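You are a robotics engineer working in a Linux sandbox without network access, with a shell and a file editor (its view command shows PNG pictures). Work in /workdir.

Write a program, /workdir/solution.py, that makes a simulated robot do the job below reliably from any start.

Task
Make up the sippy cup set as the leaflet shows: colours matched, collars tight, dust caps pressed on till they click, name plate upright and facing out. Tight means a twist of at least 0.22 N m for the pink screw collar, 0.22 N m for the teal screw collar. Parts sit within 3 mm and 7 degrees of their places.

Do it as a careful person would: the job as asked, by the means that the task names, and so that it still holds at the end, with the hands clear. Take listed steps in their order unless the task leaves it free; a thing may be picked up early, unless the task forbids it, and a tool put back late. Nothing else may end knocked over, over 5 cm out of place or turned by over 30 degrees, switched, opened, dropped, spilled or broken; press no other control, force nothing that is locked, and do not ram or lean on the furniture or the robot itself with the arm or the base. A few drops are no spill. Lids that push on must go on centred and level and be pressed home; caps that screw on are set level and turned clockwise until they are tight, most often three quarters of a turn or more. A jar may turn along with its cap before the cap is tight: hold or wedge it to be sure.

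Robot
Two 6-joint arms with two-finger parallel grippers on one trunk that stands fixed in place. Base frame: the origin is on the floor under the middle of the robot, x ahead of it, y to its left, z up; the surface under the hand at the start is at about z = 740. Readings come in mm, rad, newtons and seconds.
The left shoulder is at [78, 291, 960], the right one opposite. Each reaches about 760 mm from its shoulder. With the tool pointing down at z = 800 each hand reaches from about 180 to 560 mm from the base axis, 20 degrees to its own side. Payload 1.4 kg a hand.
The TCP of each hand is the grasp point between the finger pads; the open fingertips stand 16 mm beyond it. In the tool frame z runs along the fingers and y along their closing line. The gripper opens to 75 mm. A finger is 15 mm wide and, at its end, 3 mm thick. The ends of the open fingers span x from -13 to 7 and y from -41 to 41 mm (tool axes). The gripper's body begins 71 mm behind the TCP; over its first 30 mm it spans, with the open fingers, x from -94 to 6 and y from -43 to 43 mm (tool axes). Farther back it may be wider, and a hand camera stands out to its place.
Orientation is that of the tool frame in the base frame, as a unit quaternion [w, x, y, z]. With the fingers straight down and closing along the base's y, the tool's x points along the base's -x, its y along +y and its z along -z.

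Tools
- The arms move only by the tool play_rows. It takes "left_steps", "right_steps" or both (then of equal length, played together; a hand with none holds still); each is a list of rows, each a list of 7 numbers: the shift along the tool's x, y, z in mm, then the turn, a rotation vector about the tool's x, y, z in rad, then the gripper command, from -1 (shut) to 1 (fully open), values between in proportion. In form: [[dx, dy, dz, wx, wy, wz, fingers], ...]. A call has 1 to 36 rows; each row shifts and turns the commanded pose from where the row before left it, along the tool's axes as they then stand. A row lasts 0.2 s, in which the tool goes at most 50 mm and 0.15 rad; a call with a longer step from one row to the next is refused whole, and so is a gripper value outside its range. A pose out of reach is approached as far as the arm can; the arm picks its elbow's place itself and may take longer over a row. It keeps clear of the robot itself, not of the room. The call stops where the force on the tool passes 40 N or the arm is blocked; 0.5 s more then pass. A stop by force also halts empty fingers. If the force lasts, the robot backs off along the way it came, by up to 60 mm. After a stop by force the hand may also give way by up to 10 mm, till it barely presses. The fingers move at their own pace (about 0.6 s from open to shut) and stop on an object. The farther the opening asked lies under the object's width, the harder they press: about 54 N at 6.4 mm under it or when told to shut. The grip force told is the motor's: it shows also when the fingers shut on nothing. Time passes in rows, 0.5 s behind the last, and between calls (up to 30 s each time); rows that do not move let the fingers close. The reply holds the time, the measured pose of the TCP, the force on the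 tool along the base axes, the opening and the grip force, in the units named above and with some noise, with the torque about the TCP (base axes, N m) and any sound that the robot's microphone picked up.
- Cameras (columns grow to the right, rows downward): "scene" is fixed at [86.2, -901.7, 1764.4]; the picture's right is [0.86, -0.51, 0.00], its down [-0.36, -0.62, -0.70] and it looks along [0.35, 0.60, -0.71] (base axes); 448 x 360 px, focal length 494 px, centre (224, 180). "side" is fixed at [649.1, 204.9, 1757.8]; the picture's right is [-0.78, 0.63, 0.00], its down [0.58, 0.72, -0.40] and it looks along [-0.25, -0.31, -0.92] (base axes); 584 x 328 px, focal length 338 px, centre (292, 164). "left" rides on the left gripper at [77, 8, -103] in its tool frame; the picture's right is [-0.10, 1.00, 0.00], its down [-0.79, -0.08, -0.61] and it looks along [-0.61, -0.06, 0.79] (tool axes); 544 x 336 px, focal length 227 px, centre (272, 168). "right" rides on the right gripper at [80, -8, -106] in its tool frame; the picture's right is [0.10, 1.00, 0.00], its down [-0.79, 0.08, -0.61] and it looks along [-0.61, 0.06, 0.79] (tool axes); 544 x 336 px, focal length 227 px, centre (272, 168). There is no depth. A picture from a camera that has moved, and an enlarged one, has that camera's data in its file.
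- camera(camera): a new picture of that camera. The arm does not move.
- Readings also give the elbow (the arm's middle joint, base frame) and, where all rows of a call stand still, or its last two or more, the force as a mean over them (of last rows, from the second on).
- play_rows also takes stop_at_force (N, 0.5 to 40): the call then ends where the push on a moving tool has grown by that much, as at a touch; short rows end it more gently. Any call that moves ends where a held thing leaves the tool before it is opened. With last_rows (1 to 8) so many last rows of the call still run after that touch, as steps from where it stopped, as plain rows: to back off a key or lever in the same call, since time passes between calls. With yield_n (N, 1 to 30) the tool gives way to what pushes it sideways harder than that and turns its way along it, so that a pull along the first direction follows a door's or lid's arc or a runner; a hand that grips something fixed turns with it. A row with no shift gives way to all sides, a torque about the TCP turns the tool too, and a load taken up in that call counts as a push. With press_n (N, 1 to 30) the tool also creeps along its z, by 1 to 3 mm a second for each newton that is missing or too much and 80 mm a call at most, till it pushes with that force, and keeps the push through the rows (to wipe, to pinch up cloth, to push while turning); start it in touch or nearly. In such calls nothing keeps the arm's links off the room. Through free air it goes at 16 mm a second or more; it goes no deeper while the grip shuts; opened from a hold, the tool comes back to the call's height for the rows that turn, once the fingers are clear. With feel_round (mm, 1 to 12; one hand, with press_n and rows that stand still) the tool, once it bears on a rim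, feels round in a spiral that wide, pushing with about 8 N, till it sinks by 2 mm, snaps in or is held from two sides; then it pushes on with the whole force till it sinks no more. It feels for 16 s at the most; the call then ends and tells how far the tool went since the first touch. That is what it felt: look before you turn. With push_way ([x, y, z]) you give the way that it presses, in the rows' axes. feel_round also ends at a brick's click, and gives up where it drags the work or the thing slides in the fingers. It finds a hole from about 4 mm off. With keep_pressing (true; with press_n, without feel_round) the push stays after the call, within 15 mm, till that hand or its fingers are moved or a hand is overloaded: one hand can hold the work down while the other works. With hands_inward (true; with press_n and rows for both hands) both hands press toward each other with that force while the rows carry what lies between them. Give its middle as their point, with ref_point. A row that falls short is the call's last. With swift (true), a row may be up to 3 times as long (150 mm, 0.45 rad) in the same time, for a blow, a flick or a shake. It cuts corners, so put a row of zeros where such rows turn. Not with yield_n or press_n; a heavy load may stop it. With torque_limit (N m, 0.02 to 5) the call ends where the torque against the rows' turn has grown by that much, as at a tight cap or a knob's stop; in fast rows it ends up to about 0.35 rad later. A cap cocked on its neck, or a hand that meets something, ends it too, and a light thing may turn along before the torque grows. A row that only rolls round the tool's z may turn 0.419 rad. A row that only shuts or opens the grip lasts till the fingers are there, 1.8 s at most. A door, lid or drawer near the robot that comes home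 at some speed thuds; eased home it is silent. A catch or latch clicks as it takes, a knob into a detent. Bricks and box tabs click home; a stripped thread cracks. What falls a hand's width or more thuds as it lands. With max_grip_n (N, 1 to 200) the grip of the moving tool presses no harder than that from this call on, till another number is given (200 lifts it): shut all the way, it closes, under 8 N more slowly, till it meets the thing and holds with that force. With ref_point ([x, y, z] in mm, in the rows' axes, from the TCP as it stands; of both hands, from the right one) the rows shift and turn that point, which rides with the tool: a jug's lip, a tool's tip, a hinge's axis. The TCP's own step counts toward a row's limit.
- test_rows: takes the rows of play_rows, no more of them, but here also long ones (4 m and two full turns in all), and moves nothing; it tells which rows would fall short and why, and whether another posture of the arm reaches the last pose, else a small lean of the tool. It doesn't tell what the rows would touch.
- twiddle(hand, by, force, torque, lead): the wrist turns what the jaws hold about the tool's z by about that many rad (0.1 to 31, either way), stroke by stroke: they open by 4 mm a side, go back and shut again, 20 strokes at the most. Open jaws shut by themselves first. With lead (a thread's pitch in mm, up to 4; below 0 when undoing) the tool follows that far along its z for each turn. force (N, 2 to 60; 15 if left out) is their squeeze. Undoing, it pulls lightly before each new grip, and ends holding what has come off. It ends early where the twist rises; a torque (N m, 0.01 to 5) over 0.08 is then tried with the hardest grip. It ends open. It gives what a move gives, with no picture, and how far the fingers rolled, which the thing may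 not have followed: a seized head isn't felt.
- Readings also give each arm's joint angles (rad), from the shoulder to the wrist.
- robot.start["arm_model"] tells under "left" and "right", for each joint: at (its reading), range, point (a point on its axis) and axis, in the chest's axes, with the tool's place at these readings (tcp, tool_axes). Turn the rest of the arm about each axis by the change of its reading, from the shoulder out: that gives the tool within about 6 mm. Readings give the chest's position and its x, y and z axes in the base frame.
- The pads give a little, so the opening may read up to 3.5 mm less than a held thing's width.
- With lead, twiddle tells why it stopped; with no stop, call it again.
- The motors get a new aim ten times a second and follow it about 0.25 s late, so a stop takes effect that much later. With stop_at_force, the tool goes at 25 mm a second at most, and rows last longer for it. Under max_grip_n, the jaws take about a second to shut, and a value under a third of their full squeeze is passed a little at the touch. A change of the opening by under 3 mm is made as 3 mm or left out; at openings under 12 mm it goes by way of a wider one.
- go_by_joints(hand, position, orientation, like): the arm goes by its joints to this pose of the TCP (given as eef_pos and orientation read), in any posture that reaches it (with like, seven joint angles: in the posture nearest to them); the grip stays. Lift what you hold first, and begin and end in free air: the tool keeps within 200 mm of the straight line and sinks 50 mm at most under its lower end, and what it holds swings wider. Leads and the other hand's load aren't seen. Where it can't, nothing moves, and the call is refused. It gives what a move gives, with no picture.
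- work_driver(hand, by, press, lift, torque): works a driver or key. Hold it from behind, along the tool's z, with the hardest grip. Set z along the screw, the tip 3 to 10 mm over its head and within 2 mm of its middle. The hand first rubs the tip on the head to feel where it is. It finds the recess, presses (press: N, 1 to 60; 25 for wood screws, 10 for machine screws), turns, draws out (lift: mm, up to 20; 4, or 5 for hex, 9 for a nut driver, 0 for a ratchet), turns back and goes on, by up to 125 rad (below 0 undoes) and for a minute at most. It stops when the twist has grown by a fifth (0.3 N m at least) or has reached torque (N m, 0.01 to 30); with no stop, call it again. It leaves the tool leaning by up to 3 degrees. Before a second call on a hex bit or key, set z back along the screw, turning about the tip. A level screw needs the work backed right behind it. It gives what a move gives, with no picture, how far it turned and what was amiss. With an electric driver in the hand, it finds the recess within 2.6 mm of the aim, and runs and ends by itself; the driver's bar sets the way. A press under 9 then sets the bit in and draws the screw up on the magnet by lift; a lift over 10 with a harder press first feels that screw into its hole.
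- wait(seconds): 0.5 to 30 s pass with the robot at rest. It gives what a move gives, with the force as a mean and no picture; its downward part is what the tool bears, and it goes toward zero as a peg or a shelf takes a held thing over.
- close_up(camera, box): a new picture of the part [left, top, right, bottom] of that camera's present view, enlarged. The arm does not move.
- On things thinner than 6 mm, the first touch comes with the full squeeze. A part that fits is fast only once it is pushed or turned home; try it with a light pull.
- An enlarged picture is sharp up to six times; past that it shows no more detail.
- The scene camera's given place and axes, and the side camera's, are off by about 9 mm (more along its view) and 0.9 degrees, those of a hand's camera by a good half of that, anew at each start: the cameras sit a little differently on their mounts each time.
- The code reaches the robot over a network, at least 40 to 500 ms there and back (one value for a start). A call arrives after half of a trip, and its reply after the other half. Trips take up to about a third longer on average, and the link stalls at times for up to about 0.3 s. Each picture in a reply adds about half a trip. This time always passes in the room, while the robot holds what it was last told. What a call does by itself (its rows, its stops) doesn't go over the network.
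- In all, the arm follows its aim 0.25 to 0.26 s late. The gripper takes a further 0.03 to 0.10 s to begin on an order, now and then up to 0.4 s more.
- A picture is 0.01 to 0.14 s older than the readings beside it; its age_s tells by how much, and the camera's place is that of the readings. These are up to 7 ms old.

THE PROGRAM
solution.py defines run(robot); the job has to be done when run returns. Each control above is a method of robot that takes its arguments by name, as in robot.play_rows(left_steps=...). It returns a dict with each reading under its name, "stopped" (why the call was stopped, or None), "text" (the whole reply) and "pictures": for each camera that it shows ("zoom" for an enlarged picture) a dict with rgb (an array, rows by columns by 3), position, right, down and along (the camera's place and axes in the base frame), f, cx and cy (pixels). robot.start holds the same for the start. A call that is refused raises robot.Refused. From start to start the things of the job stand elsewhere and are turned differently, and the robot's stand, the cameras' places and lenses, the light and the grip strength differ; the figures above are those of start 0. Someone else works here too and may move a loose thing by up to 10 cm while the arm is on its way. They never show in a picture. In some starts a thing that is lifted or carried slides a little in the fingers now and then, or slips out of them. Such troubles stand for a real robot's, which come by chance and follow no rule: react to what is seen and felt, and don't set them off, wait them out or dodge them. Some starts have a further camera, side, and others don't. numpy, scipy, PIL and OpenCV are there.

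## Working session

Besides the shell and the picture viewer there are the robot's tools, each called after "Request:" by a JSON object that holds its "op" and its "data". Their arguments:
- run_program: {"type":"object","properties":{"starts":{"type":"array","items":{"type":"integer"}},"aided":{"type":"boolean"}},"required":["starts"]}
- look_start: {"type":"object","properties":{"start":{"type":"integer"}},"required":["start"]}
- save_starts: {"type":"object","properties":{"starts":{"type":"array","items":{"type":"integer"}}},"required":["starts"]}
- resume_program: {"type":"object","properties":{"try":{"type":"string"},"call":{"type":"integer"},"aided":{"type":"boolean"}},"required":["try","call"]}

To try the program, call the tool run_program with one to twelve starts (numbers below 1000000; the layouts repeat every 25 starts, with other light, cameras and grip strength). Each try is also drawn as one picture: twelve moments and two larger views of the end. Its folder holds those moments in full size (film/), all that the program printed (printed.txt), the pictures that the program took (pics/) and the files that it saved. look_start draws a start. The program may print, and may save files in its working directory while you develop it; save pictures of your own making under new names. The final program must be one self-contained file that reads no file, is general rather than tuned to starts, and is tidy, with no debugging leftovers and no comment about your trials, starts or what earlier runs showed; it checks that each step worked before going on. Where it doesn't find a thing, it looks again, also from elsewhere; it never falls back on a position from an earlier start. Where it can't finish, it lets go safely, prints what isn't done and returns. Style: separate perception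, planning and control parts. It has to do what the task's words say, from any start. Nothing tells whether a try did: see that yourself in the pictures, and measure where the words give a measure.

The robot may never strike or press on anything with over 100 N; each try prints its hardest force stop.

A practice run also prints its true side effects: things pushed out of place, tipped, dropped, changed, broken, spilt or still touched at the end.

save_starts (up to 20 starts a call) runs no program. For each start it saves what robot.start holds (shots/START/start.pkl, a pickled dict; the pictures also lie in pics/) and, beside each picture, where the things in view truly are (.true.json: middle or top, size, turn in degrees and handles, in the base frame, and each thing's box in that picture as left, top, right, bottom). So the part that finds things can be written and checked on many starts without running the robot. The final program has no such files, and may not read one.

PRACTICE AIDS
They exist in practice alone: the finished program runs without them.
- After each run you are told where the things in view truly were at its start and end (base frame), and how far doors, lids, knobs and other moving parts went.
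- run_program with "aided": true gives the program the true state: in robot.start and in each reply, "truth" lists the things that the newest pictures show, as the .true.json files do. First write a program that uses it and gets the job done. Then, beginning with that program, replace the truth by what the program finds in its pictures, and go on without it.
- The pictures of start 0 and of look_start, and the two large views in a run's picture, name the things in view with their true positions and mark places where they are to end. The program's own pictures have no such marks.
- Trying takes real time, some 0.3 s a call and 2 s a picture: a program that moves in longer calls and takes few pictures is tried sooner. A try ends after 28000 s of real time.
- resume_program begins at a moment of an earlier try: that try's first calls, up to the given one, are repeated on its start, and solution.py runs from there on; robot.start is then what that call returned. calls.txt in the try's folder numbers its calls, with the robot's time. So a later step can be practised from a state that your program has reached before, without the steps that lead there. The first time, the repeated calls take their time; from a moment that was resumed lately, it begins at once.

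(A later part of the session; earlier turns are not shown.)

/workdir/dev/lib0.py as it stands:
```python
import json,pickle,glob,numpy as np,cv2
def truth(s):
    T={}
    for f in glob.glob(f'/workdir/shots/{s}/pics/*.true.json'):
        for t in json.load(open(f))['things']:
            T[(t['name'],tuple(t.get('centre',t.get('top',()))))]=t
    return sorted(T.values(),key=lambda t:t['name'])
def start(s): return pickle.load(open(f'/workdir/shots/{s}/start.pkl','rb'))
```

View /workdir/runs/003_start1/pics/000_scene.png

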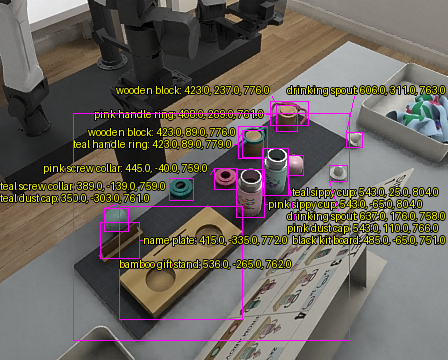

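```bash
cd /workdir; python3 -c "
import sys; sys.path.insert(0,'dev')
from lib0 import *
for g,ss in enumerate([range(0,12),range(12,24)]):
  for cam in ('scene','side'):
    ims=[cv2.putText(np.ascontiguousarray(start(s)['pictures'][cam]['rgb'][:,:,::-1]),str(s),(5,20),0,0.7,(0,255,255),2) for s in ss]
    n=4 if cam=='scene' else 3
    cv2.imwrite(f'tmp/m_{cam}{g}.png',np.vstack([np.hstack(ims[i:i+n]) for i in range(0,12,n)]))
"
```

```text
(no output)
```

View /workdir/tmp/m_scene0.png

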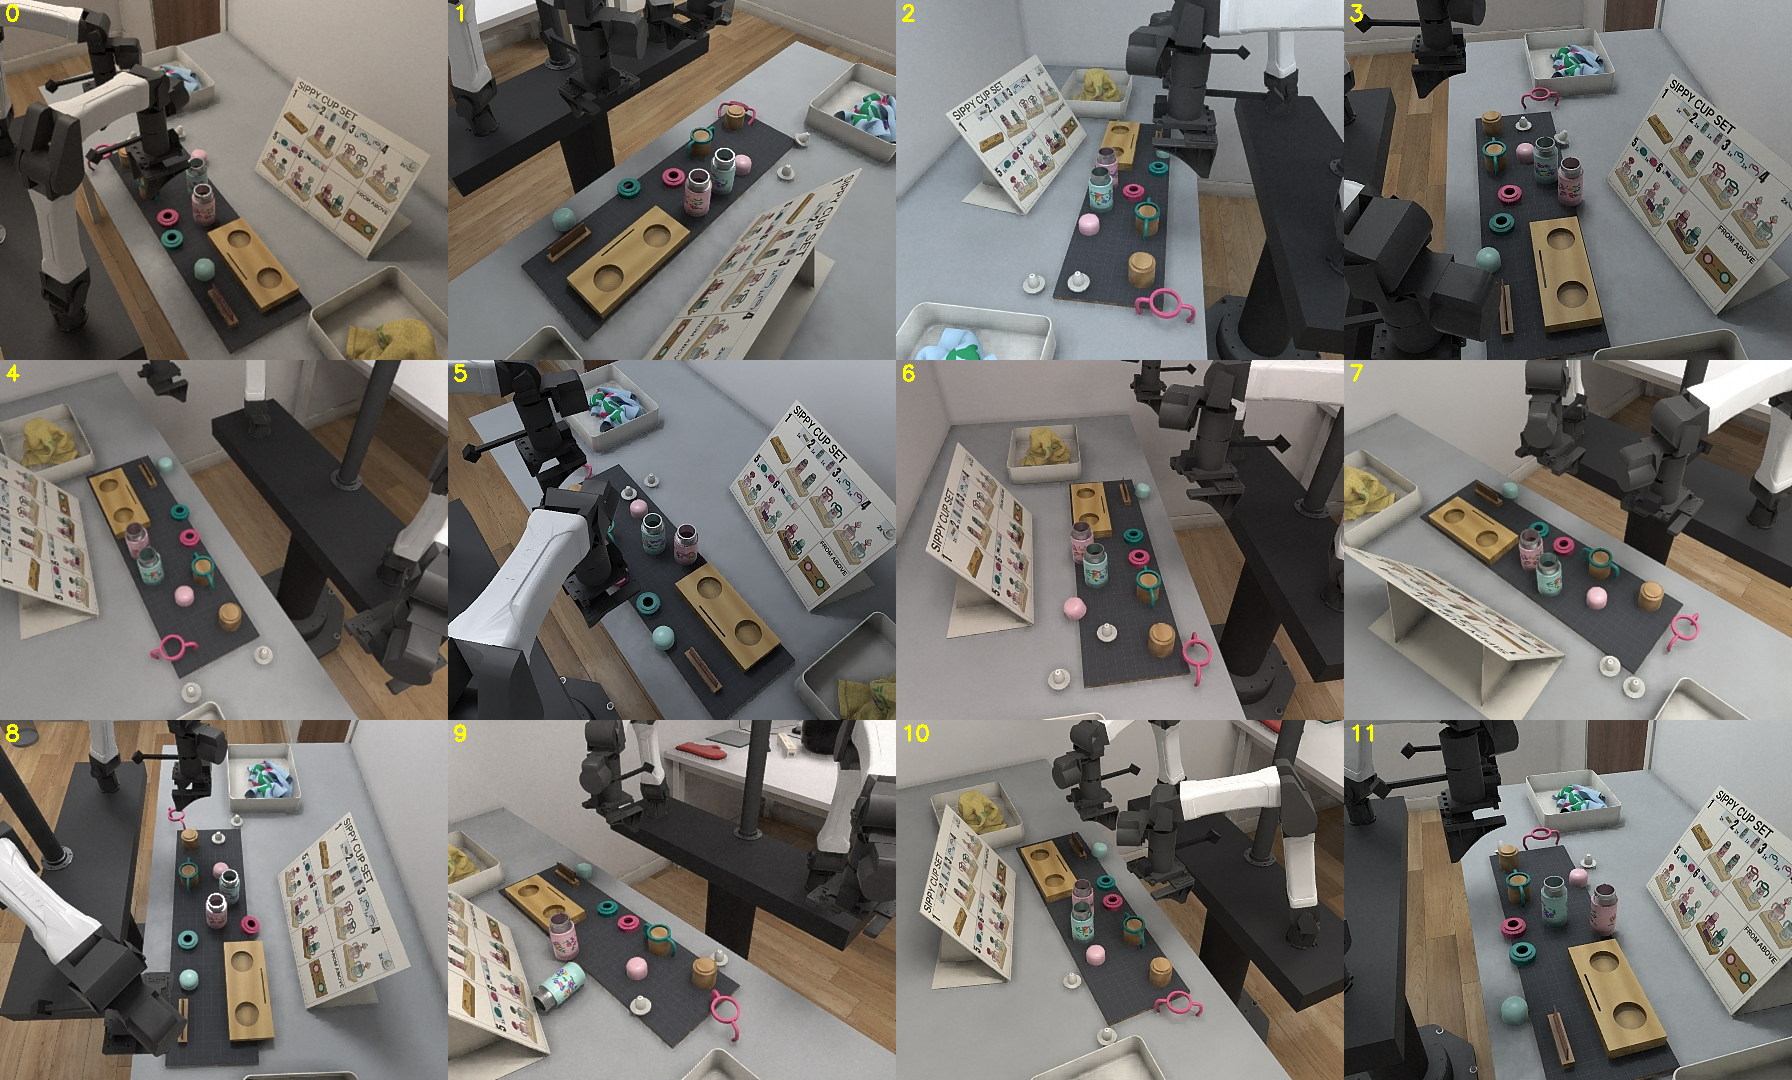

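```bash
cd /workdir; python3 -c "
import sys; sys.path.insert(0,'dev')
from lib0 import *
A={}
for s in range(40):
    for t in truth(s):
        if 'size' in t: A.setdefault(t['name'],[]).append((s,t))
for n,L in A.items():
    print(n,L[0][1]['size'])
    print('   '+'; '.join('%d:%d,%d,%d y%d t%d'%(s,*t['centre'],t['yaw'],t['tilt']) for s,t in L if s<27))
"
```

```text
bamboo gift stand [250.0, 105.0, 26.0]
   0:486,-315,762 y-90 t0; 1:536,-265,762 y-90 t0; 2:536,-215,762 y-90 t0; 3:536,-165,762 y-90 t0; 4:542,-325,762 y-90 t0; 5:536,-165,762 y-90 t0; 6:536,-215,762 y-90 t0; 7:486,-315,762 y-90 t0; 8:477,-361,762 y91 t0; 9:536,-265,762 y-90 t0; 10:486,-315,762 y-90 t0; 11:536,-365,762 y-90 t0; 12:536,-365,762 y-90 t0; 13:486,-315,762 y-90 t0; 14:536,-265,762 y-90 t0; 15:436,-365,762 y-90 t0; 16:536,-365,762 y-90 t0; 17:536,-365,762 y-90 t0; 18:486,-415,762 y-90 t0; 19:536,-215,762 y-90 t0; 20:536,-265,762 y-90 t0; 21:536,-165,762 y-90 t0; 22:486,-365,762 y-90 t0; 23:486,-415,762 y-90 t0; 24:536,-215,762 y-90 t0; 25:486,-315,762 y-90 t0; 26:536,-265,762 y-90 t0
black kit board [740.0, 220.0, 23.0]
   0:435,-115,751 y-90 t0; 1:485,-65,751 y-90 t0; 2:485,-15,751 y-90 t0; 3:485,35,751 y-90 t0; 5:485,35,751 y-90 t0; 6:485,-15,751 y-90 t0; 7:435,-115,751 y-90 t0; 8:385,-165,751 y-90 t0; 9:485,-65,751 y-90 t0; 10:435,-115,751 y-90 t0; 11:485,-165,751 y-90 t0; 12:485,-165,751 y-90 t0; 13:435,-115,751 y-90 t0; 14:485,-65,751 y-90 t0; 15:385,-165,751 y-90 t0; 16:485,-165,751 y-90 t0; 17:485,-165,751 y-90 t0; 18:435,-215,751 y-90 t0; 19:485,-15,751 y-90 t0; 20:485,-65,751 y-90 t0; 21:485,35,751 y-90 t0; 22:435,-165,751 y-90 t0; 23:435,-215,751 y-90 t0; 24:485,-15,751 y-90 t0; 25:435,-115,751 y-90 t0; 26:485,-65,751 y-90 t0
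drinking spout [44.0, 44.0, 36.0]
   0:428,285,758 y126 t0; 0:562,231,762 y-21 t18; 1:606,311,763 y58 t24; 1:637,176,758 y133 t0; 2:640,331,758 y115 t0; 2:548,321,767 y-5 t0; 3:608,262,763 y-92 t22; 3:508,336,767 y53 t0; 4:405,292,758 y152 t0; 4:594,286,758 y-84 t0; 5:636,287,758 y-160 t0; 5:552,277,767 y-112 t0; 6:535,241,767 y-1 t0; 6:643,332,758 y61 t0; 7:565,206,759 y-2 t5; 7:569,270,758 y-86 t0; 8:417,155,767 y-7 t0; 8:484,241,758 y-33 t0; 9:346,218,758 y12 t0; 9:577,192,767 y170 t0; 10:575,103,758 y52 t0; 10:561,281,758 y-161 t0; 11:636,92,758 y-131 t0; 11:414,217,763 y-123 t23; 12:529,225,762 y118 t16; 12:641,127,758 y132 t0; 13:591,213,758 y-155 t0; 13:502,265,764 y-84 t31; 14:623,293,758 y-120 t0; 14:350,200,758 y-174 t0; 15:529,47,758 y-54 t0; 15:419,151,767 y171 t0; 16:588,190,767 y85 t0; 16:570,96,767 y-176 t0; 17:643,140,758 y-20 t0; 17:526,151,767 y-119 t0; 18:440,168,763 y-76 t22; 18:562,160,762 y-48 t18; 19:642,301,758 y42 t0; 19:493,396,758 y-167 t0; 20:571,279,767 y53 t0; 20:587,193,767 y142 t0; 21:530,307,767 y92 t0; 21:608,292,763 y110 t22; 22:585,67,758 y140 t0; 22:493,89,767 y-90 t0; 23:481,133,767 y104 t0; 23:556,192,758 y-9 t0; 24:531,336,767 y50 t0; 24:628,292,758 y33 t0; 25:428,285,758 y126 t0; 25:562,231,762 y-21 t18; 26:606,311,763 y58 t24; 26:637,176,758 y133 t0
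name plate [90.0, 3.0, 46.0]
   0:365,-385,772 y-90 t0; 1:415,-335,772 y-90 t0; 2:415,-285,772 y-90 t0; 3:415,-235,772 y-90 t0; 4:421,-394,772 y-90 t0; 5:415,-235,772 y-90 t0; 6:415,-285,772 y-90 t0; 7:365,-385,772 y-90 t0; 8:315,-435,772 y-90 t0; 9:415,-335,772 y-90 t0; 10:365,-385,772 y-90 t0; 11:415,-435,772 y-90 t0; 12:415,-435,772 y-90 t0; 13:365,-385,772 y-90 t0; 14:415,-335,772 y-90 t0; 15:315,-435,772 y-90 t0; 16:415,-435,772 y-90 t0; 17:415,-435,772 y-90 t0; 18:365,-485,772 y-90 t0; 19:415,-285,772 y-90 t0; 20:415,-335,772 y-90 t0; 21:415,-235,772 y-90 t0; 22:365,-435,772 y-90 t0; 23:365,-485,772 y-90 t0; 24:415,-285,772 y-90 t0; 25:365,-385,772 y-90 t0; 26:415,-335,772 y-90 t0
pink dust cap [48.0, 48.0, 34.0]
   0:558,89,763 y143 t16; 1:543,110,766 y90 t0; 2:559,158,766 y144 t0; 3:501,211,766 y44 t0; 4:505,64,766 y-180 t0; 5:543,210,766 y90 t0; 6:604,166,764 y5 t19; 7:451,87,766 y-163 t0; 8:421,15,766 y-79 t0; 9:515,109,766 y32 t0; 10:493,60,766 y90 t0; 11:583,12,766 y-87 t0; 12:566,14,766 y22 t0; 13:471,85,766 y171 t0; 14:587,112,766 y-159 t0; 15:404,15,766 y87 t0; 16:592,17,766 y-12 t0; 17:499,10,766 y-38 t0; 18:487,-22,766 y-133 t0; 19:609,135,763 y-10 t15; 20:510,125,766 y-5 t0; 21:503,235,766 y16 t0; 22:490,26,766 y-169 t0; 23:493,-40,766 y90 t0; 24:543,160,766 y90 t0; 25:558,89,763 y143 t16; 26:543,110,766 y90 t0
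pink handle ring [114.0, 58.0, 54.0]
   0:311,226,770 y11 t6; 1:408,269,761 y15 t54; 2:373,370,766 y-4 t0; 3:569,439,766 y179 t0; 4:589,188,770 y162 t6; 5:472,458,755 y-61 t59; 6:362,336,766 y78 t0; 7:405,290,766 y174 t0; 8:277,231,770 y122 t6; 9:479,339,770 y-113 t6; 10:384,293,766 y148 t0; 11:532,219,766 y4 t0; 12:376,193,770 y-13 t6; 13:358,252,770 y163 t6; 14:494,308,770 y-56 t6; 15:270,151,758 y-122 t64; 16:419,231,770 y61 t6; 17:414,214,766 y-178 t0; 18:325,159,766 y-123 t0; 19:351,345,770 y8 t6; 20:409,331,770 y-54 t6; 21:384,400,766 y-164 t0; 22:488,197,770 y-29 t6; 23:338,175,770 y109 t6; 24:422,361,770 y-147 t6; 25:311,227,770 y11 t6; 26:407,269,761 y15 t54
pink screw collar [56.0, 56.0, 21.0]
   0:373,-80,759 y90 t0; 1:445,-40,759 y-60 t0; 2:467,19,759 y-91 t0; 3:448,68,759 y60 t0; 4:411,-98,759 y-161 t0; 5:387,70,759 y167 t0; 6:423,20,759 y90 t0; 7:373,-80,759 y90 t0; 8:499,-178,759 y149 t18; 9:423,-30,759 y90 t0; 10:369,-105,759 y2 t0; 11:387,-128,759 y163 t0; 12:447,-143,759 y-69 t0; 13:373,-80,759 y90 t0; 14:423,-30,759 y90 t0; 15:383,-162,759 y-71 t0; 16:423,-130,759 y90 t0; 17:386,-116,759 y-99 t0; 18:373,-180,759 y90 t0; 19:423,20,759 y90 t0; 20:452,-40,759 y-178 t0; 21:423,70,759 y90 t0; 22:369,-140,759 y74 t0; 23:357,-193,759 y3 t0; 24:420,30,759 y13 t0; 25:373,-80,759 y90 t0; 26:445,-40,759 y-60 t0
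pink sippy cup [58.0, 58.0, 110.0]
   0:460,-123,804 y-122 t0; 1:543,-65,804 y-90 t0; 2:543,-15,804 y-90 t0; 3:589,43,804 y-112 t0; 4:551,-125,804 y-90 t0; 5:560,19,804 y5 t0; 6:569,-13,804 y73 t0; 7:464,-109,804 y42 t0; 8:404,-154,804 y-88 t0; 9:594,-64,804 y134 t0; 10:459,-105,804 y-99 t0; 11:584,-175,804 y153 t0; 12:543,-165,804 y-90 t0; 13:476,-116,804 y82 t0; 14:520,-67,804 y-78 t0; 15:490,-173,804 y-25 t0; 16:543,-165,804 y-90 t0; 17:543,-165,804 y-90 t0; 18:493,-215,804 y-90 t0; 19:543,-15,804 y-90 t0; 20:559,-95,804 y90 t0; 21:510,37,804 y-1 t0; 22:470,-171,804 y111 t0; 23:450,-207,804 y-68 t0; 24:517,-27,804 y135 t0; 25:460,-123,804 y-122 t0; 26:543,-65,804 y-90 t0
teal dust cap [48.0, 48.0, 34.0]
   0:377,-276,766 y78 t0; 1:350,-303,761 y154 t11; 2:395,-193,766 y160 t0; 3:389,-117,766 y-149 t0; 4:349,-413,757 y39 t0; 5:387,-129,766 y49 t0; 6:354,-295,762 y-85 t12; 7:303,-352,762 y-31 t12; 8:328,-334,766 y132 t0; 9:356,-326,762 y58 t13; 10:304,-346,762 y-39 t12; 11:349,-351,757 y128 t0; 12:364,-523,762 y103 t14; 13:385,-278,766 y-48 t0; 14:391,-251,766 y1 t0; 15:265,-476,764 y7 t19; 16:349,-470,757 y-58 t0; 17:350,-367,761 y-13 t11; 18:333,-373,766 y139 t0; 19:357,-152,762 y-72 t14; 20:357,-414,762 y152 t13; 21:368,-131,765 y142 t22; 22:373,-305,766 y90 t0; 23:300,-384,761 y-173 t11; 24:390,-184,766 y161 t0; 25:377,-276,766 y78 t0; 26:350,-303,761 y154 t11
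teal handle ring [114.0, 58.0, 54.0]
   0:373,39,779 y-90 t0; 1:423,89,779 y-90 t0; 2:423,139,779 y-90 t0; 3:423,189,779 y-90 t0; 4:432,30,779 y-90 t0; 5:423,189,779 y-90 t0; 6:423,139,779 y-90 t0; 7:373,39,779 y-90 t0; 8:323,-11,779 y-90 t0; 9:423,89,779 y-90 t0; 10:373,39,779 y-90 t0; 11:423,-11,779 y-90 t0; 12:423,-11,779 y-90 t0; 13:373,39,779 y-90 t0; 14:423,89,779 y-90 t0; 15:323,-11,779 y-90 t0; 16:423,-11,779 y-90 t0; 17:423,-11,779 y-90 t0; 18:373,-61,779 y-90 t0; 19:423,139,779 y-90 t0; 20:423,89,779 y-90 t0; 21:423,189,779 y-90 t0; 22:373,-11,779 y-90 t0; 23:373,-61,779 y-90 t0; 24:423,139,779 y-90 t0; 25:373,39,779 y-90 t0; 26:423,89,779 y-90 t0
teal screw collar [56.0, 56.0, 21.0]
   0:351,-151,759 y4 t0; 1:389,-139,759 y31 t0; 2:407,-97,759 y-9 t0; 3:423,-20,759 y90 t0; 4:395,-199,759 y90 t0; 5:406,-40,759 y-179 t0; 6:423,-70,759 y90 t0; 7:373,-170,759 y90 t0; 8:323,-220,759 y90 t0; 9:423,-120,759 y90 t0; 10:352,-190,759 y-74 t0; 11:391,-214,759 y101 t0; 12:395,-247,759 y-156 t0; 13:383,-175,759 y91 t0; 14:423,-120,759 y90 t0; 15:301,-223,759 y-171 t0; 16:402,-207,759 y4 t0; 17:391,-219,759 y60 t0; 18:373,-270,759 y90 t0; 19:422,-55,759 y83 t0; 20:423,-120,759 y90 t0; 21:423,-20,759 y90 t0; 22:373,-220,759 y90 t0; 23:359,-284,759 y80 t0; 24:416,-62,759 y-92 t0; 25:351,-151,759 y4 t0; 26:389,-139,759 y31 t0
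teal sippy cup [58.0, 58.0, 110.0]
   0:493,-25,804 y-90 t0; 1:543,25,804 y-90 t0; 2:543,75,804 y-90 t0; 3:543,125,804 y-90 t0; 4:551,-35,804 y-90 t0; 5:513,92,804 y-89 t0; 6:543,75,804 y-90 t0; 7:493,-25,804 y-90 t0; 8:443,-75,804 y-90 t0; 9:676,33,769 y99 t90; 10:493,-25,804 y-90 t0; 11:486,-117,804 y-163 t0; 12:543,-75,804 y-90 t0; 13:466,-24,804 y-107 t0; 14:661,21,785 y-94 t69; 15:443,-75,804 y-90 t0; 16:561,-75,804 y-24 t0; 17:569,-76,804 y-11 t0; 18:493,-125,804 y-90 t0; 19:529,74,804 y90 t0; 20:571,20,804 y137 t0; 21:585,126,804 y13 t0; 22:532,-82,804 y160 t0; 23:493,-125,804 y-90 t0; 24:509,73,804 y-158 t0; 25:493,-25,804 y-90 t0; 26:543,25,804 y-90 t0
wooden block [54.0, 54.0, 54.0]
   0:373,187,776 y-90 t0; 0:373,39,776 y-90 t0; 1:423,89,776 y-90 t0; 1:423,237,776 y-90 t0; 2:423,287,776 y-90 t0; 2:423,139,776 y-90 t0; 3:423,189,776 y-90 t0; 3:423,337,776 y-90 t0; 4:433,178,776 y-90 t0; 5:423,189,776 y-90 t0; 5:423,337,776 y-90 t0; 6:423,139,776 y-90 t0; 6:423,287,776 y-90 t0; 7:373,187,776 y-90 t0; 7:373,39,776 y-90 t0; 8:323,137,776 y-90 t0; 8:323,-11,776 y-90 t0; 9:423,89,776 y-90 t0; 9:423,237,776 y-90 t0; 10:373,187,776 y-90 t0; 10:373,39,776 y-90 t0; 11:423,137,776 y-90 t0; 11:423,-11,776 y-90 t0; 12:423,-11,776 y-90 t0; 12:423,137,776 y-90 t0; 13:373,39,776 y-90 t0; 13:373,187,776 y-90 t0; 14:423,237,776 y-90 t0; 14:423,89,776 y-90 t0; 15:323,-11,776 y-90 t0; 15:323,137,776 y-90 t0; 16:423,137,776 y-90 t0; 16:423,-11,776 y-90 t0; 17:423,137,776 y-90 t0; 17:423,-11,776 y-90 t0; 18:373,87,776 y-90 t0; 18:373,-61,776 y-90 t0; 19:423,287,776 y-90 t0; 19:423,139,776 y-90 t0; 20:423,89,776 y-90 t0; 20:423,237,776 y-90 t0; 21:423,189,776 y-90 t0; 21:423,337,776 y-90 t0; 22:373,-11,776 y-90 t0; 22:373,137,776 y-90 t0; 23:373,87,776 y-90 t0; 23:373,-61,776 y-90 t0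; 24:423,287,776 y-90 t0; 24:423,139,776 y-90 t0; 25:373,187,776 y-90 t0; 25:373,39,776 y-90 t0; 26:423,89,776 y-90 t0; 26:423,237,776 y-90 t0
sippy cup leaflet [420.0, 193.0, 265.0]
   7:721,-82,873 y-84 t0; 10:738,-195,873 y-108 t0; 15:719,-222,873 y-94 t0; 16:772,-192,873 y-101 t0; 18:731,-306,873 y-100 t0
towel basket [310.0, 250.0, 70.0]
   22:635,440,775 y-90 t0
```

View /workdir/tmp/m_scene1.png

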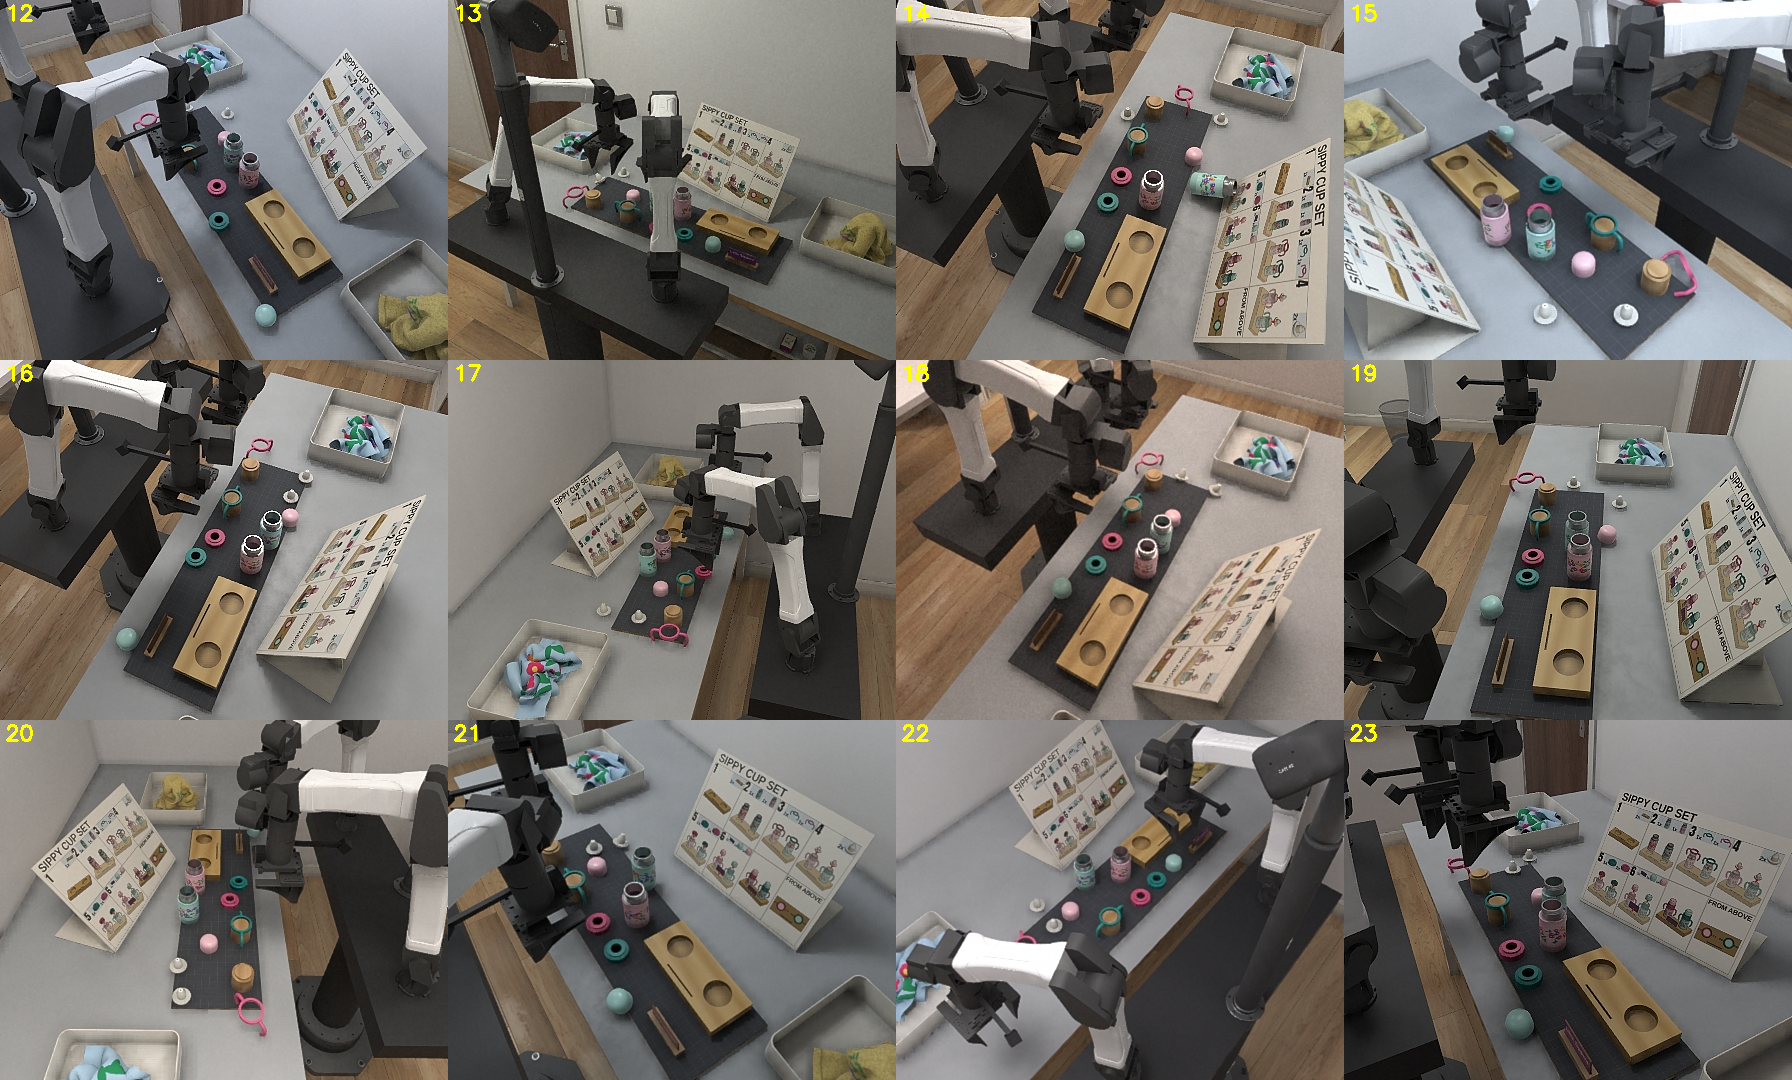

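```bash
cd /workdir; cat > solution.py <<'E'
import numpy as np
from PIL import Image
def run(robot):
    for i,b in enumerate([[255,65,355,145],[300,80,400,160],[350,100,448,180],[250,125,350,205],[290,150,390,230],[330,180,430,260]]):
        r=robot.close_up(camera="scene",box=b)
        p=r["pictures"]["zoom"]; print(p["rgb"].shape,{k:v for k,v in p.items() if k!="rgb"}, r["clock"])
        Image.fromarray(p["rgb"]).save(f"leaf{i}.png")
    print(r["text"]); print(r.keys())
    print(dir(robot))
E
```

```text
(no output)
```

Request:
{"op": "run_program", "data": {"starts": [23], "aided": true}}

```text
start 23: the program crashed; ended at 0 s after 1 calls; force stops 0; side effects: none; picture: runs/004_start23/film.png
truly, at the start (base frame, mm): bamboo gift stand middle [486.0, -415.0, 762.0], turned -90.0 degrees; pink sippy cup middle [450.0, -207.0, 804.0], turned -68.0 degrees; pink handle ring middle [338.0, 175.0, 770.0], turned 109.0 degrees; drinking spout middle [481.0, 133.0, 767.0], turned 104.0 degrees; teal sippy cup middle [493.0, -125.0, 804.0], turned -90.0 degrees; teal handle ring middle [373.0, -61.0, 779.0], turned -90.0 degrees; drinking spout middle [556.0, 192.0, 758.0], turned -9.0 degrees; name plate middle [365.0, -485.0, 772.0], turned -90.0 degrees; pink screw collar middle [357.0, -193.0, 759.0], turned 3.0 degrees; pink dust cap middle [493.0, -40.0, 766.0], turned 90.0 degrees; teal screw collar middle [359.0, -284.0, 759.0], turned 80.0 degrees; teal dust cap middle [300.0, -384.0, 761.0], turned -173.0 degrees; wooden block middle [373.0, 87.0, 776.0], turned -90.0 degrees; wooden block middle [373.0, -61.0, 776.0], turned -90.0 degrees; black kit board middle [435.0, -215.0, 751.0], turned -90.0 degrees
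truly, at the end (base frame, mm): bamboo gift stand middle [486.0, -415.0, 762.0], turned -90.0 degrees; pink sippy cup middle [450.0, -207.0, 804.0], turned -68.0 degrees; pink handle ring middle [338.0, 175.0, 770.0], turned 109.0 degrees; drinking spout middle [481.0, 133.0, 767.0], turned 104.0 degrees; teal sippy cup middle [493.0, -125.0, 804.0], turned -90.0 degrees; teal handle ring middle [373.0, -61.0, 779.0], turned -90.0 degrees; drinking spout middle [556.0, 192.0, 758.0], turned -9.0 degrees; name plate middle [365.0, -485.0, 772.0], turned -90.0 degrees; pink screw collar middle [357.0, -193.0, 759.0], turned 3.0 degrees; pink dust cap middle [493.0, -40.0, 766.0], turned 90.0 degrees; teal screw collar middle [359.0, -284.0, 759.0], turned 80.0 degrees; teal dust cap middle [300.0, -384.0, 761.0], turned -173.0 degrees; wooden block middle [373.0, 87.0, 776.0], turned -90.0 degrees; wooden block middle [373.0, -61.0, 776.0], turned -90.0 degrees; black kit board middle [435.0, -215.0, 751.0], turned -90.0 degrees
Traceback (most recent call last):
  File "solution.py", line 6, in run
    p=r["pictures"]["zoom"]; print(p["rgb"].shape,{k:v for k,v in p.items() if k!="rgb"}, r["clock"])
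                                                                                          ~^^^^^^^^^
KeyError: 'clock'
```

```bash
cd /workdir; cat > solution.py <<'E'
import numpy as np
from PIL import Image
def run(robot):
    for i,b in enumerate([[255,65,355,145],[300,80,400,160],[350,100,448,180],[250,125,350,205],[290,150,390,230],[330,180,430,260]]):
        r=robot.close_up(camera="scene",box=b)
        p=r["pictures"]["zoom"]; print(p["rgb"].shape,{k:v for k,v in p.items() if k!="rgb"})
        Image.fromarray(p["rgb"]).save(f"leaf{i}.png")
    print(r["text"]); print(r.keys())
    r=robot.wait(seconds=0.5);print(r)
    r=robot.camera(camera='left');print(r.keys(), r['text'])
    r=robot.play_rows(left_steps=[[0,0,-10,0,0,0,1]]);print(r.keys(), r['text'], r['pictures'].keys())
E
```

```text
(no output)
```

Request:
{"op": "run_program", "data": {"starts": [23]}}

```text
start 23: the program ran to its end; ended at 4 s after 9 calls; force stops 0; side effects: none; picture: runs/005_start23/film.png
truly, at the start (base frame, mm): bamboo gift stand middle [486.0, -415.0, 762.0], turned -90.0 degrees; pink sippy cup middle [450.0, -207.0, 804.0], turned -68.0 degrees; pink handle ring middle [338.0, 175.0, 770.0], turned 109.0 degrees; drinking spout middle [481.0, 133.0, 767.0], turned 104.0 degrees; teal sippy cup middle [493.0, -125.0, 804.0], turned -90.0 degrees; teal handle ring middle [373.0, -61.0, 779.0], turned -90.0 degrees; drinking spout middle [556.0, 192.0, 758.0], turned -9.0 degrees; name plate middle [365.0, -485.0, 772.0], turned -90.0 degrees; pink screw collar middle [357.0, -193.0, 759.0], turned 3.0 degrees; pink dust cap middle [493.0, -40.0, 766.0], turned 90.0 degrees; teal screw collar middle [359.0, -284.0, 759.0], turned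 80.0 degrees; teal dust cap middle [300.0, -384.0, 761.0], turned -173.0 degrees; wooden block middle [373.0, 87.0, 776.0], turned -90.0 degrees; wooden block middle [373.0, -61.0, 776.0], turned -90.0 degrees; black kit board middle [435.0, -215.0, 751.0], turned -90.0 degrees
truly, at the end (base frame, mm): bamboo gift stand middle [486.0, -415.0, 762.0], turned -90.0 degrees; pink sippy cup middle [450.0, -207.0, 804.0], turned -68.0 degrees; pink handle ring middle [338.0, 175.0, 770.0], turned 109.0 degrees; drinking spout middle [481.0, 133.0, 767.0], turned 104.0 degrees; teal sippy cup middle [493.0, -125.0, 804.0], turned -90.0 degrees; teal handle ring middle [373.0, -61.0, 779.0], turned -90.0 degrees; drinking spout middle [556.0, 192.0, 758.0], turned -9.0 degrees; name plate middle [365.0, -485.0, 772.0], turned -90.0 degrees; pink screw collar middle [357.0, -193.0, 759.0], turned 3.0 degrees; pink dust cap middle [493.0, -40.0, 766.0], turned 90.0 degrees; teal screw collar middle [359.0, -284.0, 759.0], turned 80.0 degrees; teal dust cap middle [300.0, -384.0, 761.0], turned -173.0 degrees; wooden block middle [373.0, 87.0, 776.0], turned -90.0 degrees; wooden block middle [373.0, -61.0, 776.0], turned -90.0 degrees; black kit board middle [435.0, -215.0, 751.0], turned -90.0 degrees
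1.0, 0.0, -1.1]\nright_mean force: [-0.51, -0.13, -0.39]\nright_moment: [0.01, 0.0, 0.01]\nright_finger_gap: 74.9\nright_grip_force: 0.1\nright_joint angles: [0.445, 0.113, 0.0, 1.581, 1.443, 1.566, 0.442]\nright_elbow: [104.9, -278.0, 1222.1]\nchest position: [-0.0, -0.0, 959.8]\nchest axes: [[1.0, 0.0, 0.0], [0.0, 1.0, 0.0], [0.0, 0.0, 1.0]]', 'clock': 3.2, 'left_eef_pos': [267.9, 60.4, 972.2], 'left_orientation': [0.003, 0.002, 1.0, 0.001], 'left_contact_force': [0.0, 0.4, 0.1], 'left_mean force': [-0.19, 0.09, 0.05], 'left_moment': [0.01, -0.01, -0.01], 'left_finger_gap': 74.9, 'left_grip_force': 0.2, 'left_joint angles': [0.764, 0.286, 0.0, 1.525, 1.325, 1.576, 0.759], 'left_elbow': [128.1, 235.0, 1213.1], 'right_eef_pos': [287.7, -169.2, 1011.1], 'right_orientation': [0.001, -0.002, 1.0, 0.003], 'right_contact_force': [-1.0, 0.0, -1.1], 'right_mean force': [-0.51, -0.13, -0.39], 'right_moment': [0.01, 0.0, 0.01], 'right_finger_gap': 74.9, 'right_grip_force': 0.1, 'right_joint angles': [0.445, 0.113, 0.0, 1.581, 1.443, 1.566, 0.442], 'right_elbow': [104.9, -278.0, 1222.1], 'chest position': [-0.0, -0.0, 959.8], 'chest axes': [[1.0, 0.0, 0.0], [0.0, 1.0, 0.0], [0.0, 0.0, 1.0]], 'pictures': {}}
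dict_keys(['stopped', 'text', 'taken', 'pictures']) taken
dict_keys(['stopped', 'text', 'clock', 'left_eef_pos', 'left_orientation', 'left_contact_force', 'left_moment', 'left_finger_gap', 'left_grip_force', 'left_joint angles', 'left_elbow', 'right_eef_pos', 'right_orientation', 'right_contact_force', 'right_moment', 'right_finger_gap', 'right_grip_force', 'right_joint angles', 'right_elbow', "left joints allow a turn about the tool's z of", 'chest position', 'chest axes', 'pictures']) clock: 4.2
left_eef_pos: [267.5, 60.4, 981.9]
left_orientation: [0.003, 0.003, 1.0, 0.001]
left_contact_force: [-1.4, 1.6, -2.1]
left_moment: [0.0, -0.04, 0.01]
left_finger_gap: 74.9
left_grip_force: 0.0
left_joint angles: [0.764, 0.286, 0.0, 1.487, 1.363, 1.576, 0.759]
left_elbow: [128.1, 235.0, 1213.1]
right_eef_pos: [287.7, -169.2, 1011.1]
right_orientation: [0.001, -0.002, 1.0, 0.003]
right_contact_force: [-0.5, -0.3, 0.2]
right_moment: [0.03, 0.0, 0.01]
right_finger_gap: 74.9
right_grip_force: 0.0
right_joint angles: [0.445, 0.113, 0.0, 1.581, 1.443, 1.566, 0.442]
right_elbow: [104.9, -278.0, 1222.1]
left joints allow a turn about the tool's z of: [2.967, -1.222]
chest position: [-0.0, -0.0, 959.8]
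chest axes: [[1.0, 0.0, 0.0], [0.0, 1.0, 0.0], [0.0, 0.0, 1.0]] dict_keys([])
```

```bash
cd /workdir; ls -R runs/005_start23; head -c 2500 runs/005_start23/printed.txt; cat runs/005_start23/calls.txt; python3 -c "
import cv2,numpy as np,glob
f=sorted(glob.glob('runs/005_start23/**/leaf*.png',recursive=True)); print(f)
ims=[cv2.imread(x) for x in f]; print([i.shape for i in ims])
ims=[cv2.resize(i,(640,512)) for i in ims]
cv2.imwrite('tmp/a.png',np.vstack([np.hstack(ims[:3]),np.hstack(ims[3:])]))"
```

```text
runs/005_start23:
calls.txt
film
film.png
leaf0.png
leaf1.png
leaf2.png
leaf3.png
leaf4.png
leaf5.png
pics
printed.txt
solution.py

runs/005_start23/film:
00_0s.png
01_0s.png
02_0s.png
03_0s.png
04_0s.png
05_0s.png
06_4s.png
07_4s.png
08_4s.png
09_4s.png
10_4s.png
11_4s.png

runs/005_start23/pics:
000_left.json
000_left.png
000_right.json
000_right.png
000_scene.json
000_scene.png
000_side.json
000_side.png
001_zoom.json
001_zoom.png
002_zoom.json
002_zoom.png
003_zoom.json
003_zoom.png
004_zoom.json
004_zoom.png
005_zoom.json
005_zoom.png
006_zoom.json
006_zoom.png
008_left.json
008_left.png
(360, 448, 3) {'position': array([ 154.8, -863.6, 1355.3]), 'right': array([ 0.8892, -0.4576,  0.    ]), 'down': array([-0.2637, -0.5123, -0.8173]), 'along': array([ 0.374 ,  0.7267, -0.5762]), 'f': 1830.8, 'cx': -138.9, 'cy': 516.0, 'age_s': 0.048}
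(360, 448, 3) {'position': array([ 154.8, -863.6, 1355.3]), 'right': array([ 0.8892, -0.4576,  0.    ]), 'down': array([-0.2637, -0.5123, -0.8173]), 'along': array([ 0.374 ,  0.7267, -0.5762]), 'f': 1830.8, 'cx': -340.5, 'cy': 448.8, 'age_s': 0.036}
(360, 448, 3) {'position': array([ 154.8, -863.6, 1355.3]), 'right': array([ 0.8892, -0.4576,  0.    ]), 'down': array([-0.2637, -0.5123, -0.8173]), 'along': array([ 0.374 ,  0.7267, -0.5762]), 'f': 1838.9, 'cx': -560.0, 'cy': 360.0, 'age_s': 0.039}
(360, 448, 3) {'position': array([ 154.8, -863.6, 1355.3]), 'right': array([ 0.8892, -0.4576,  0.    ]), 'down': array([-0.2637, -0.5123, -0.8173]), 'along': array([ 0.374 ,  0.7267, -0.5762]), 'f': 1830.8, 'cx': -116.5, 'cy': 247.2, 'age_s': 0.04}
(360, 448, 3) {'position': array([ 154.8, -863.6, 1355.3]), 'right': array([ 0.8892, -0.4576,  0.    ]), 'down': array([-0.2637, -0.5123, -0.8173]), 'along': array([ 0.374 ,  0.7267, -0.5762]), 'f': 1830.8, 'cx': -295.7, 'cy': 135.2, 'age_s': 0.019}
(360, 448, 3) {'position': array([ 154.8, -863.6, 1355.3]), 'right': array([ 0.8892, -0.4576,  0.    ]), 'down': array([-0.2637, -0.5123, -0.8173]), 'along': array([ 0.374 ,  0.7267, -0.5762]), 'f': 1830.8, 'cx': -474.9, 'cy': 0.8, 'age_s': 0.03}
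4.48 times; it has an f, cx and cy of its own
dict_keys(['stopped', 'text', '4.48 times; it has an f, cx and cy of its own', 'pictures'])
{'stopped': None, 'text': 'clock: 3.2\nleft_eef_pos: [267.9, 60.4, 972.2]\nleft_orientation: [0.003, 0.002, 1.0, 0.001]\nleft_contact_force: [0.0, 0.4, 0.1]\nleft_mean force: [-0.19, 0.09, 0.05]\nleft_moment: [0.01, -0.01, -0.01]\nleft_finger_gap: 74.9\nleft_grip_force: 0.2\nleft_joint angles: [0.764, 0.286, 0.0, 1.525, 1.325, 1.576, 0.759]\nleft_elbow: [128.1, 235.0, 1213.1]\nright_eef_pos: [287.7, -169.2, 1011.1]\nright_orientation: [0.001, -0.002, 1.0, 0.003]\nright_contact_force: [-1.0, 0.0, -1.1]\nright_mean force: [-0.51, -0.13, -0.39]\nright_moment: [0.01, 0.0, 0.01]\nright_finger_gap: 74.9\nright_grip_force: 0.1\nright_joint angles: [0.445, 0.113, 0.0, 1.581, 1.443, 1.566, 0.442]\nright_elbow: [104.9, -278.0, 1222.1]\nchest position: [-0.0, -0.0, 959.8]\nchest axes: [[1.0, 0.0, 0.0], [0.0, 1.0, 0.0], [0.0, 0.0, 1.0]]', 'clock': 3.2, 'left_eef_pos1 0.1 s close_up
2 0.4 s close_up
3 0.9 s close_up
4 1.2 s close_up
5 1.5 s close_up
6 1.9 s close_up
7 3.2 s wait
8 3.3 s camera
9 4.2 s play_rows
['runs/005_start23/leaf0.png', 'runs/005_start23/leaf1.png', 'runs/005_start23/leaf2.png', 'runs/005_start23/leaf3.png', 'runs/005_start23/leaf4.png', 'runs/005_start23/leaf5.png']
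[(360, 448, 3), (360, 448, 3), (360, 448, 3), (360, 448, 3), (360, 448, 3), (360, 448, 3)]
```

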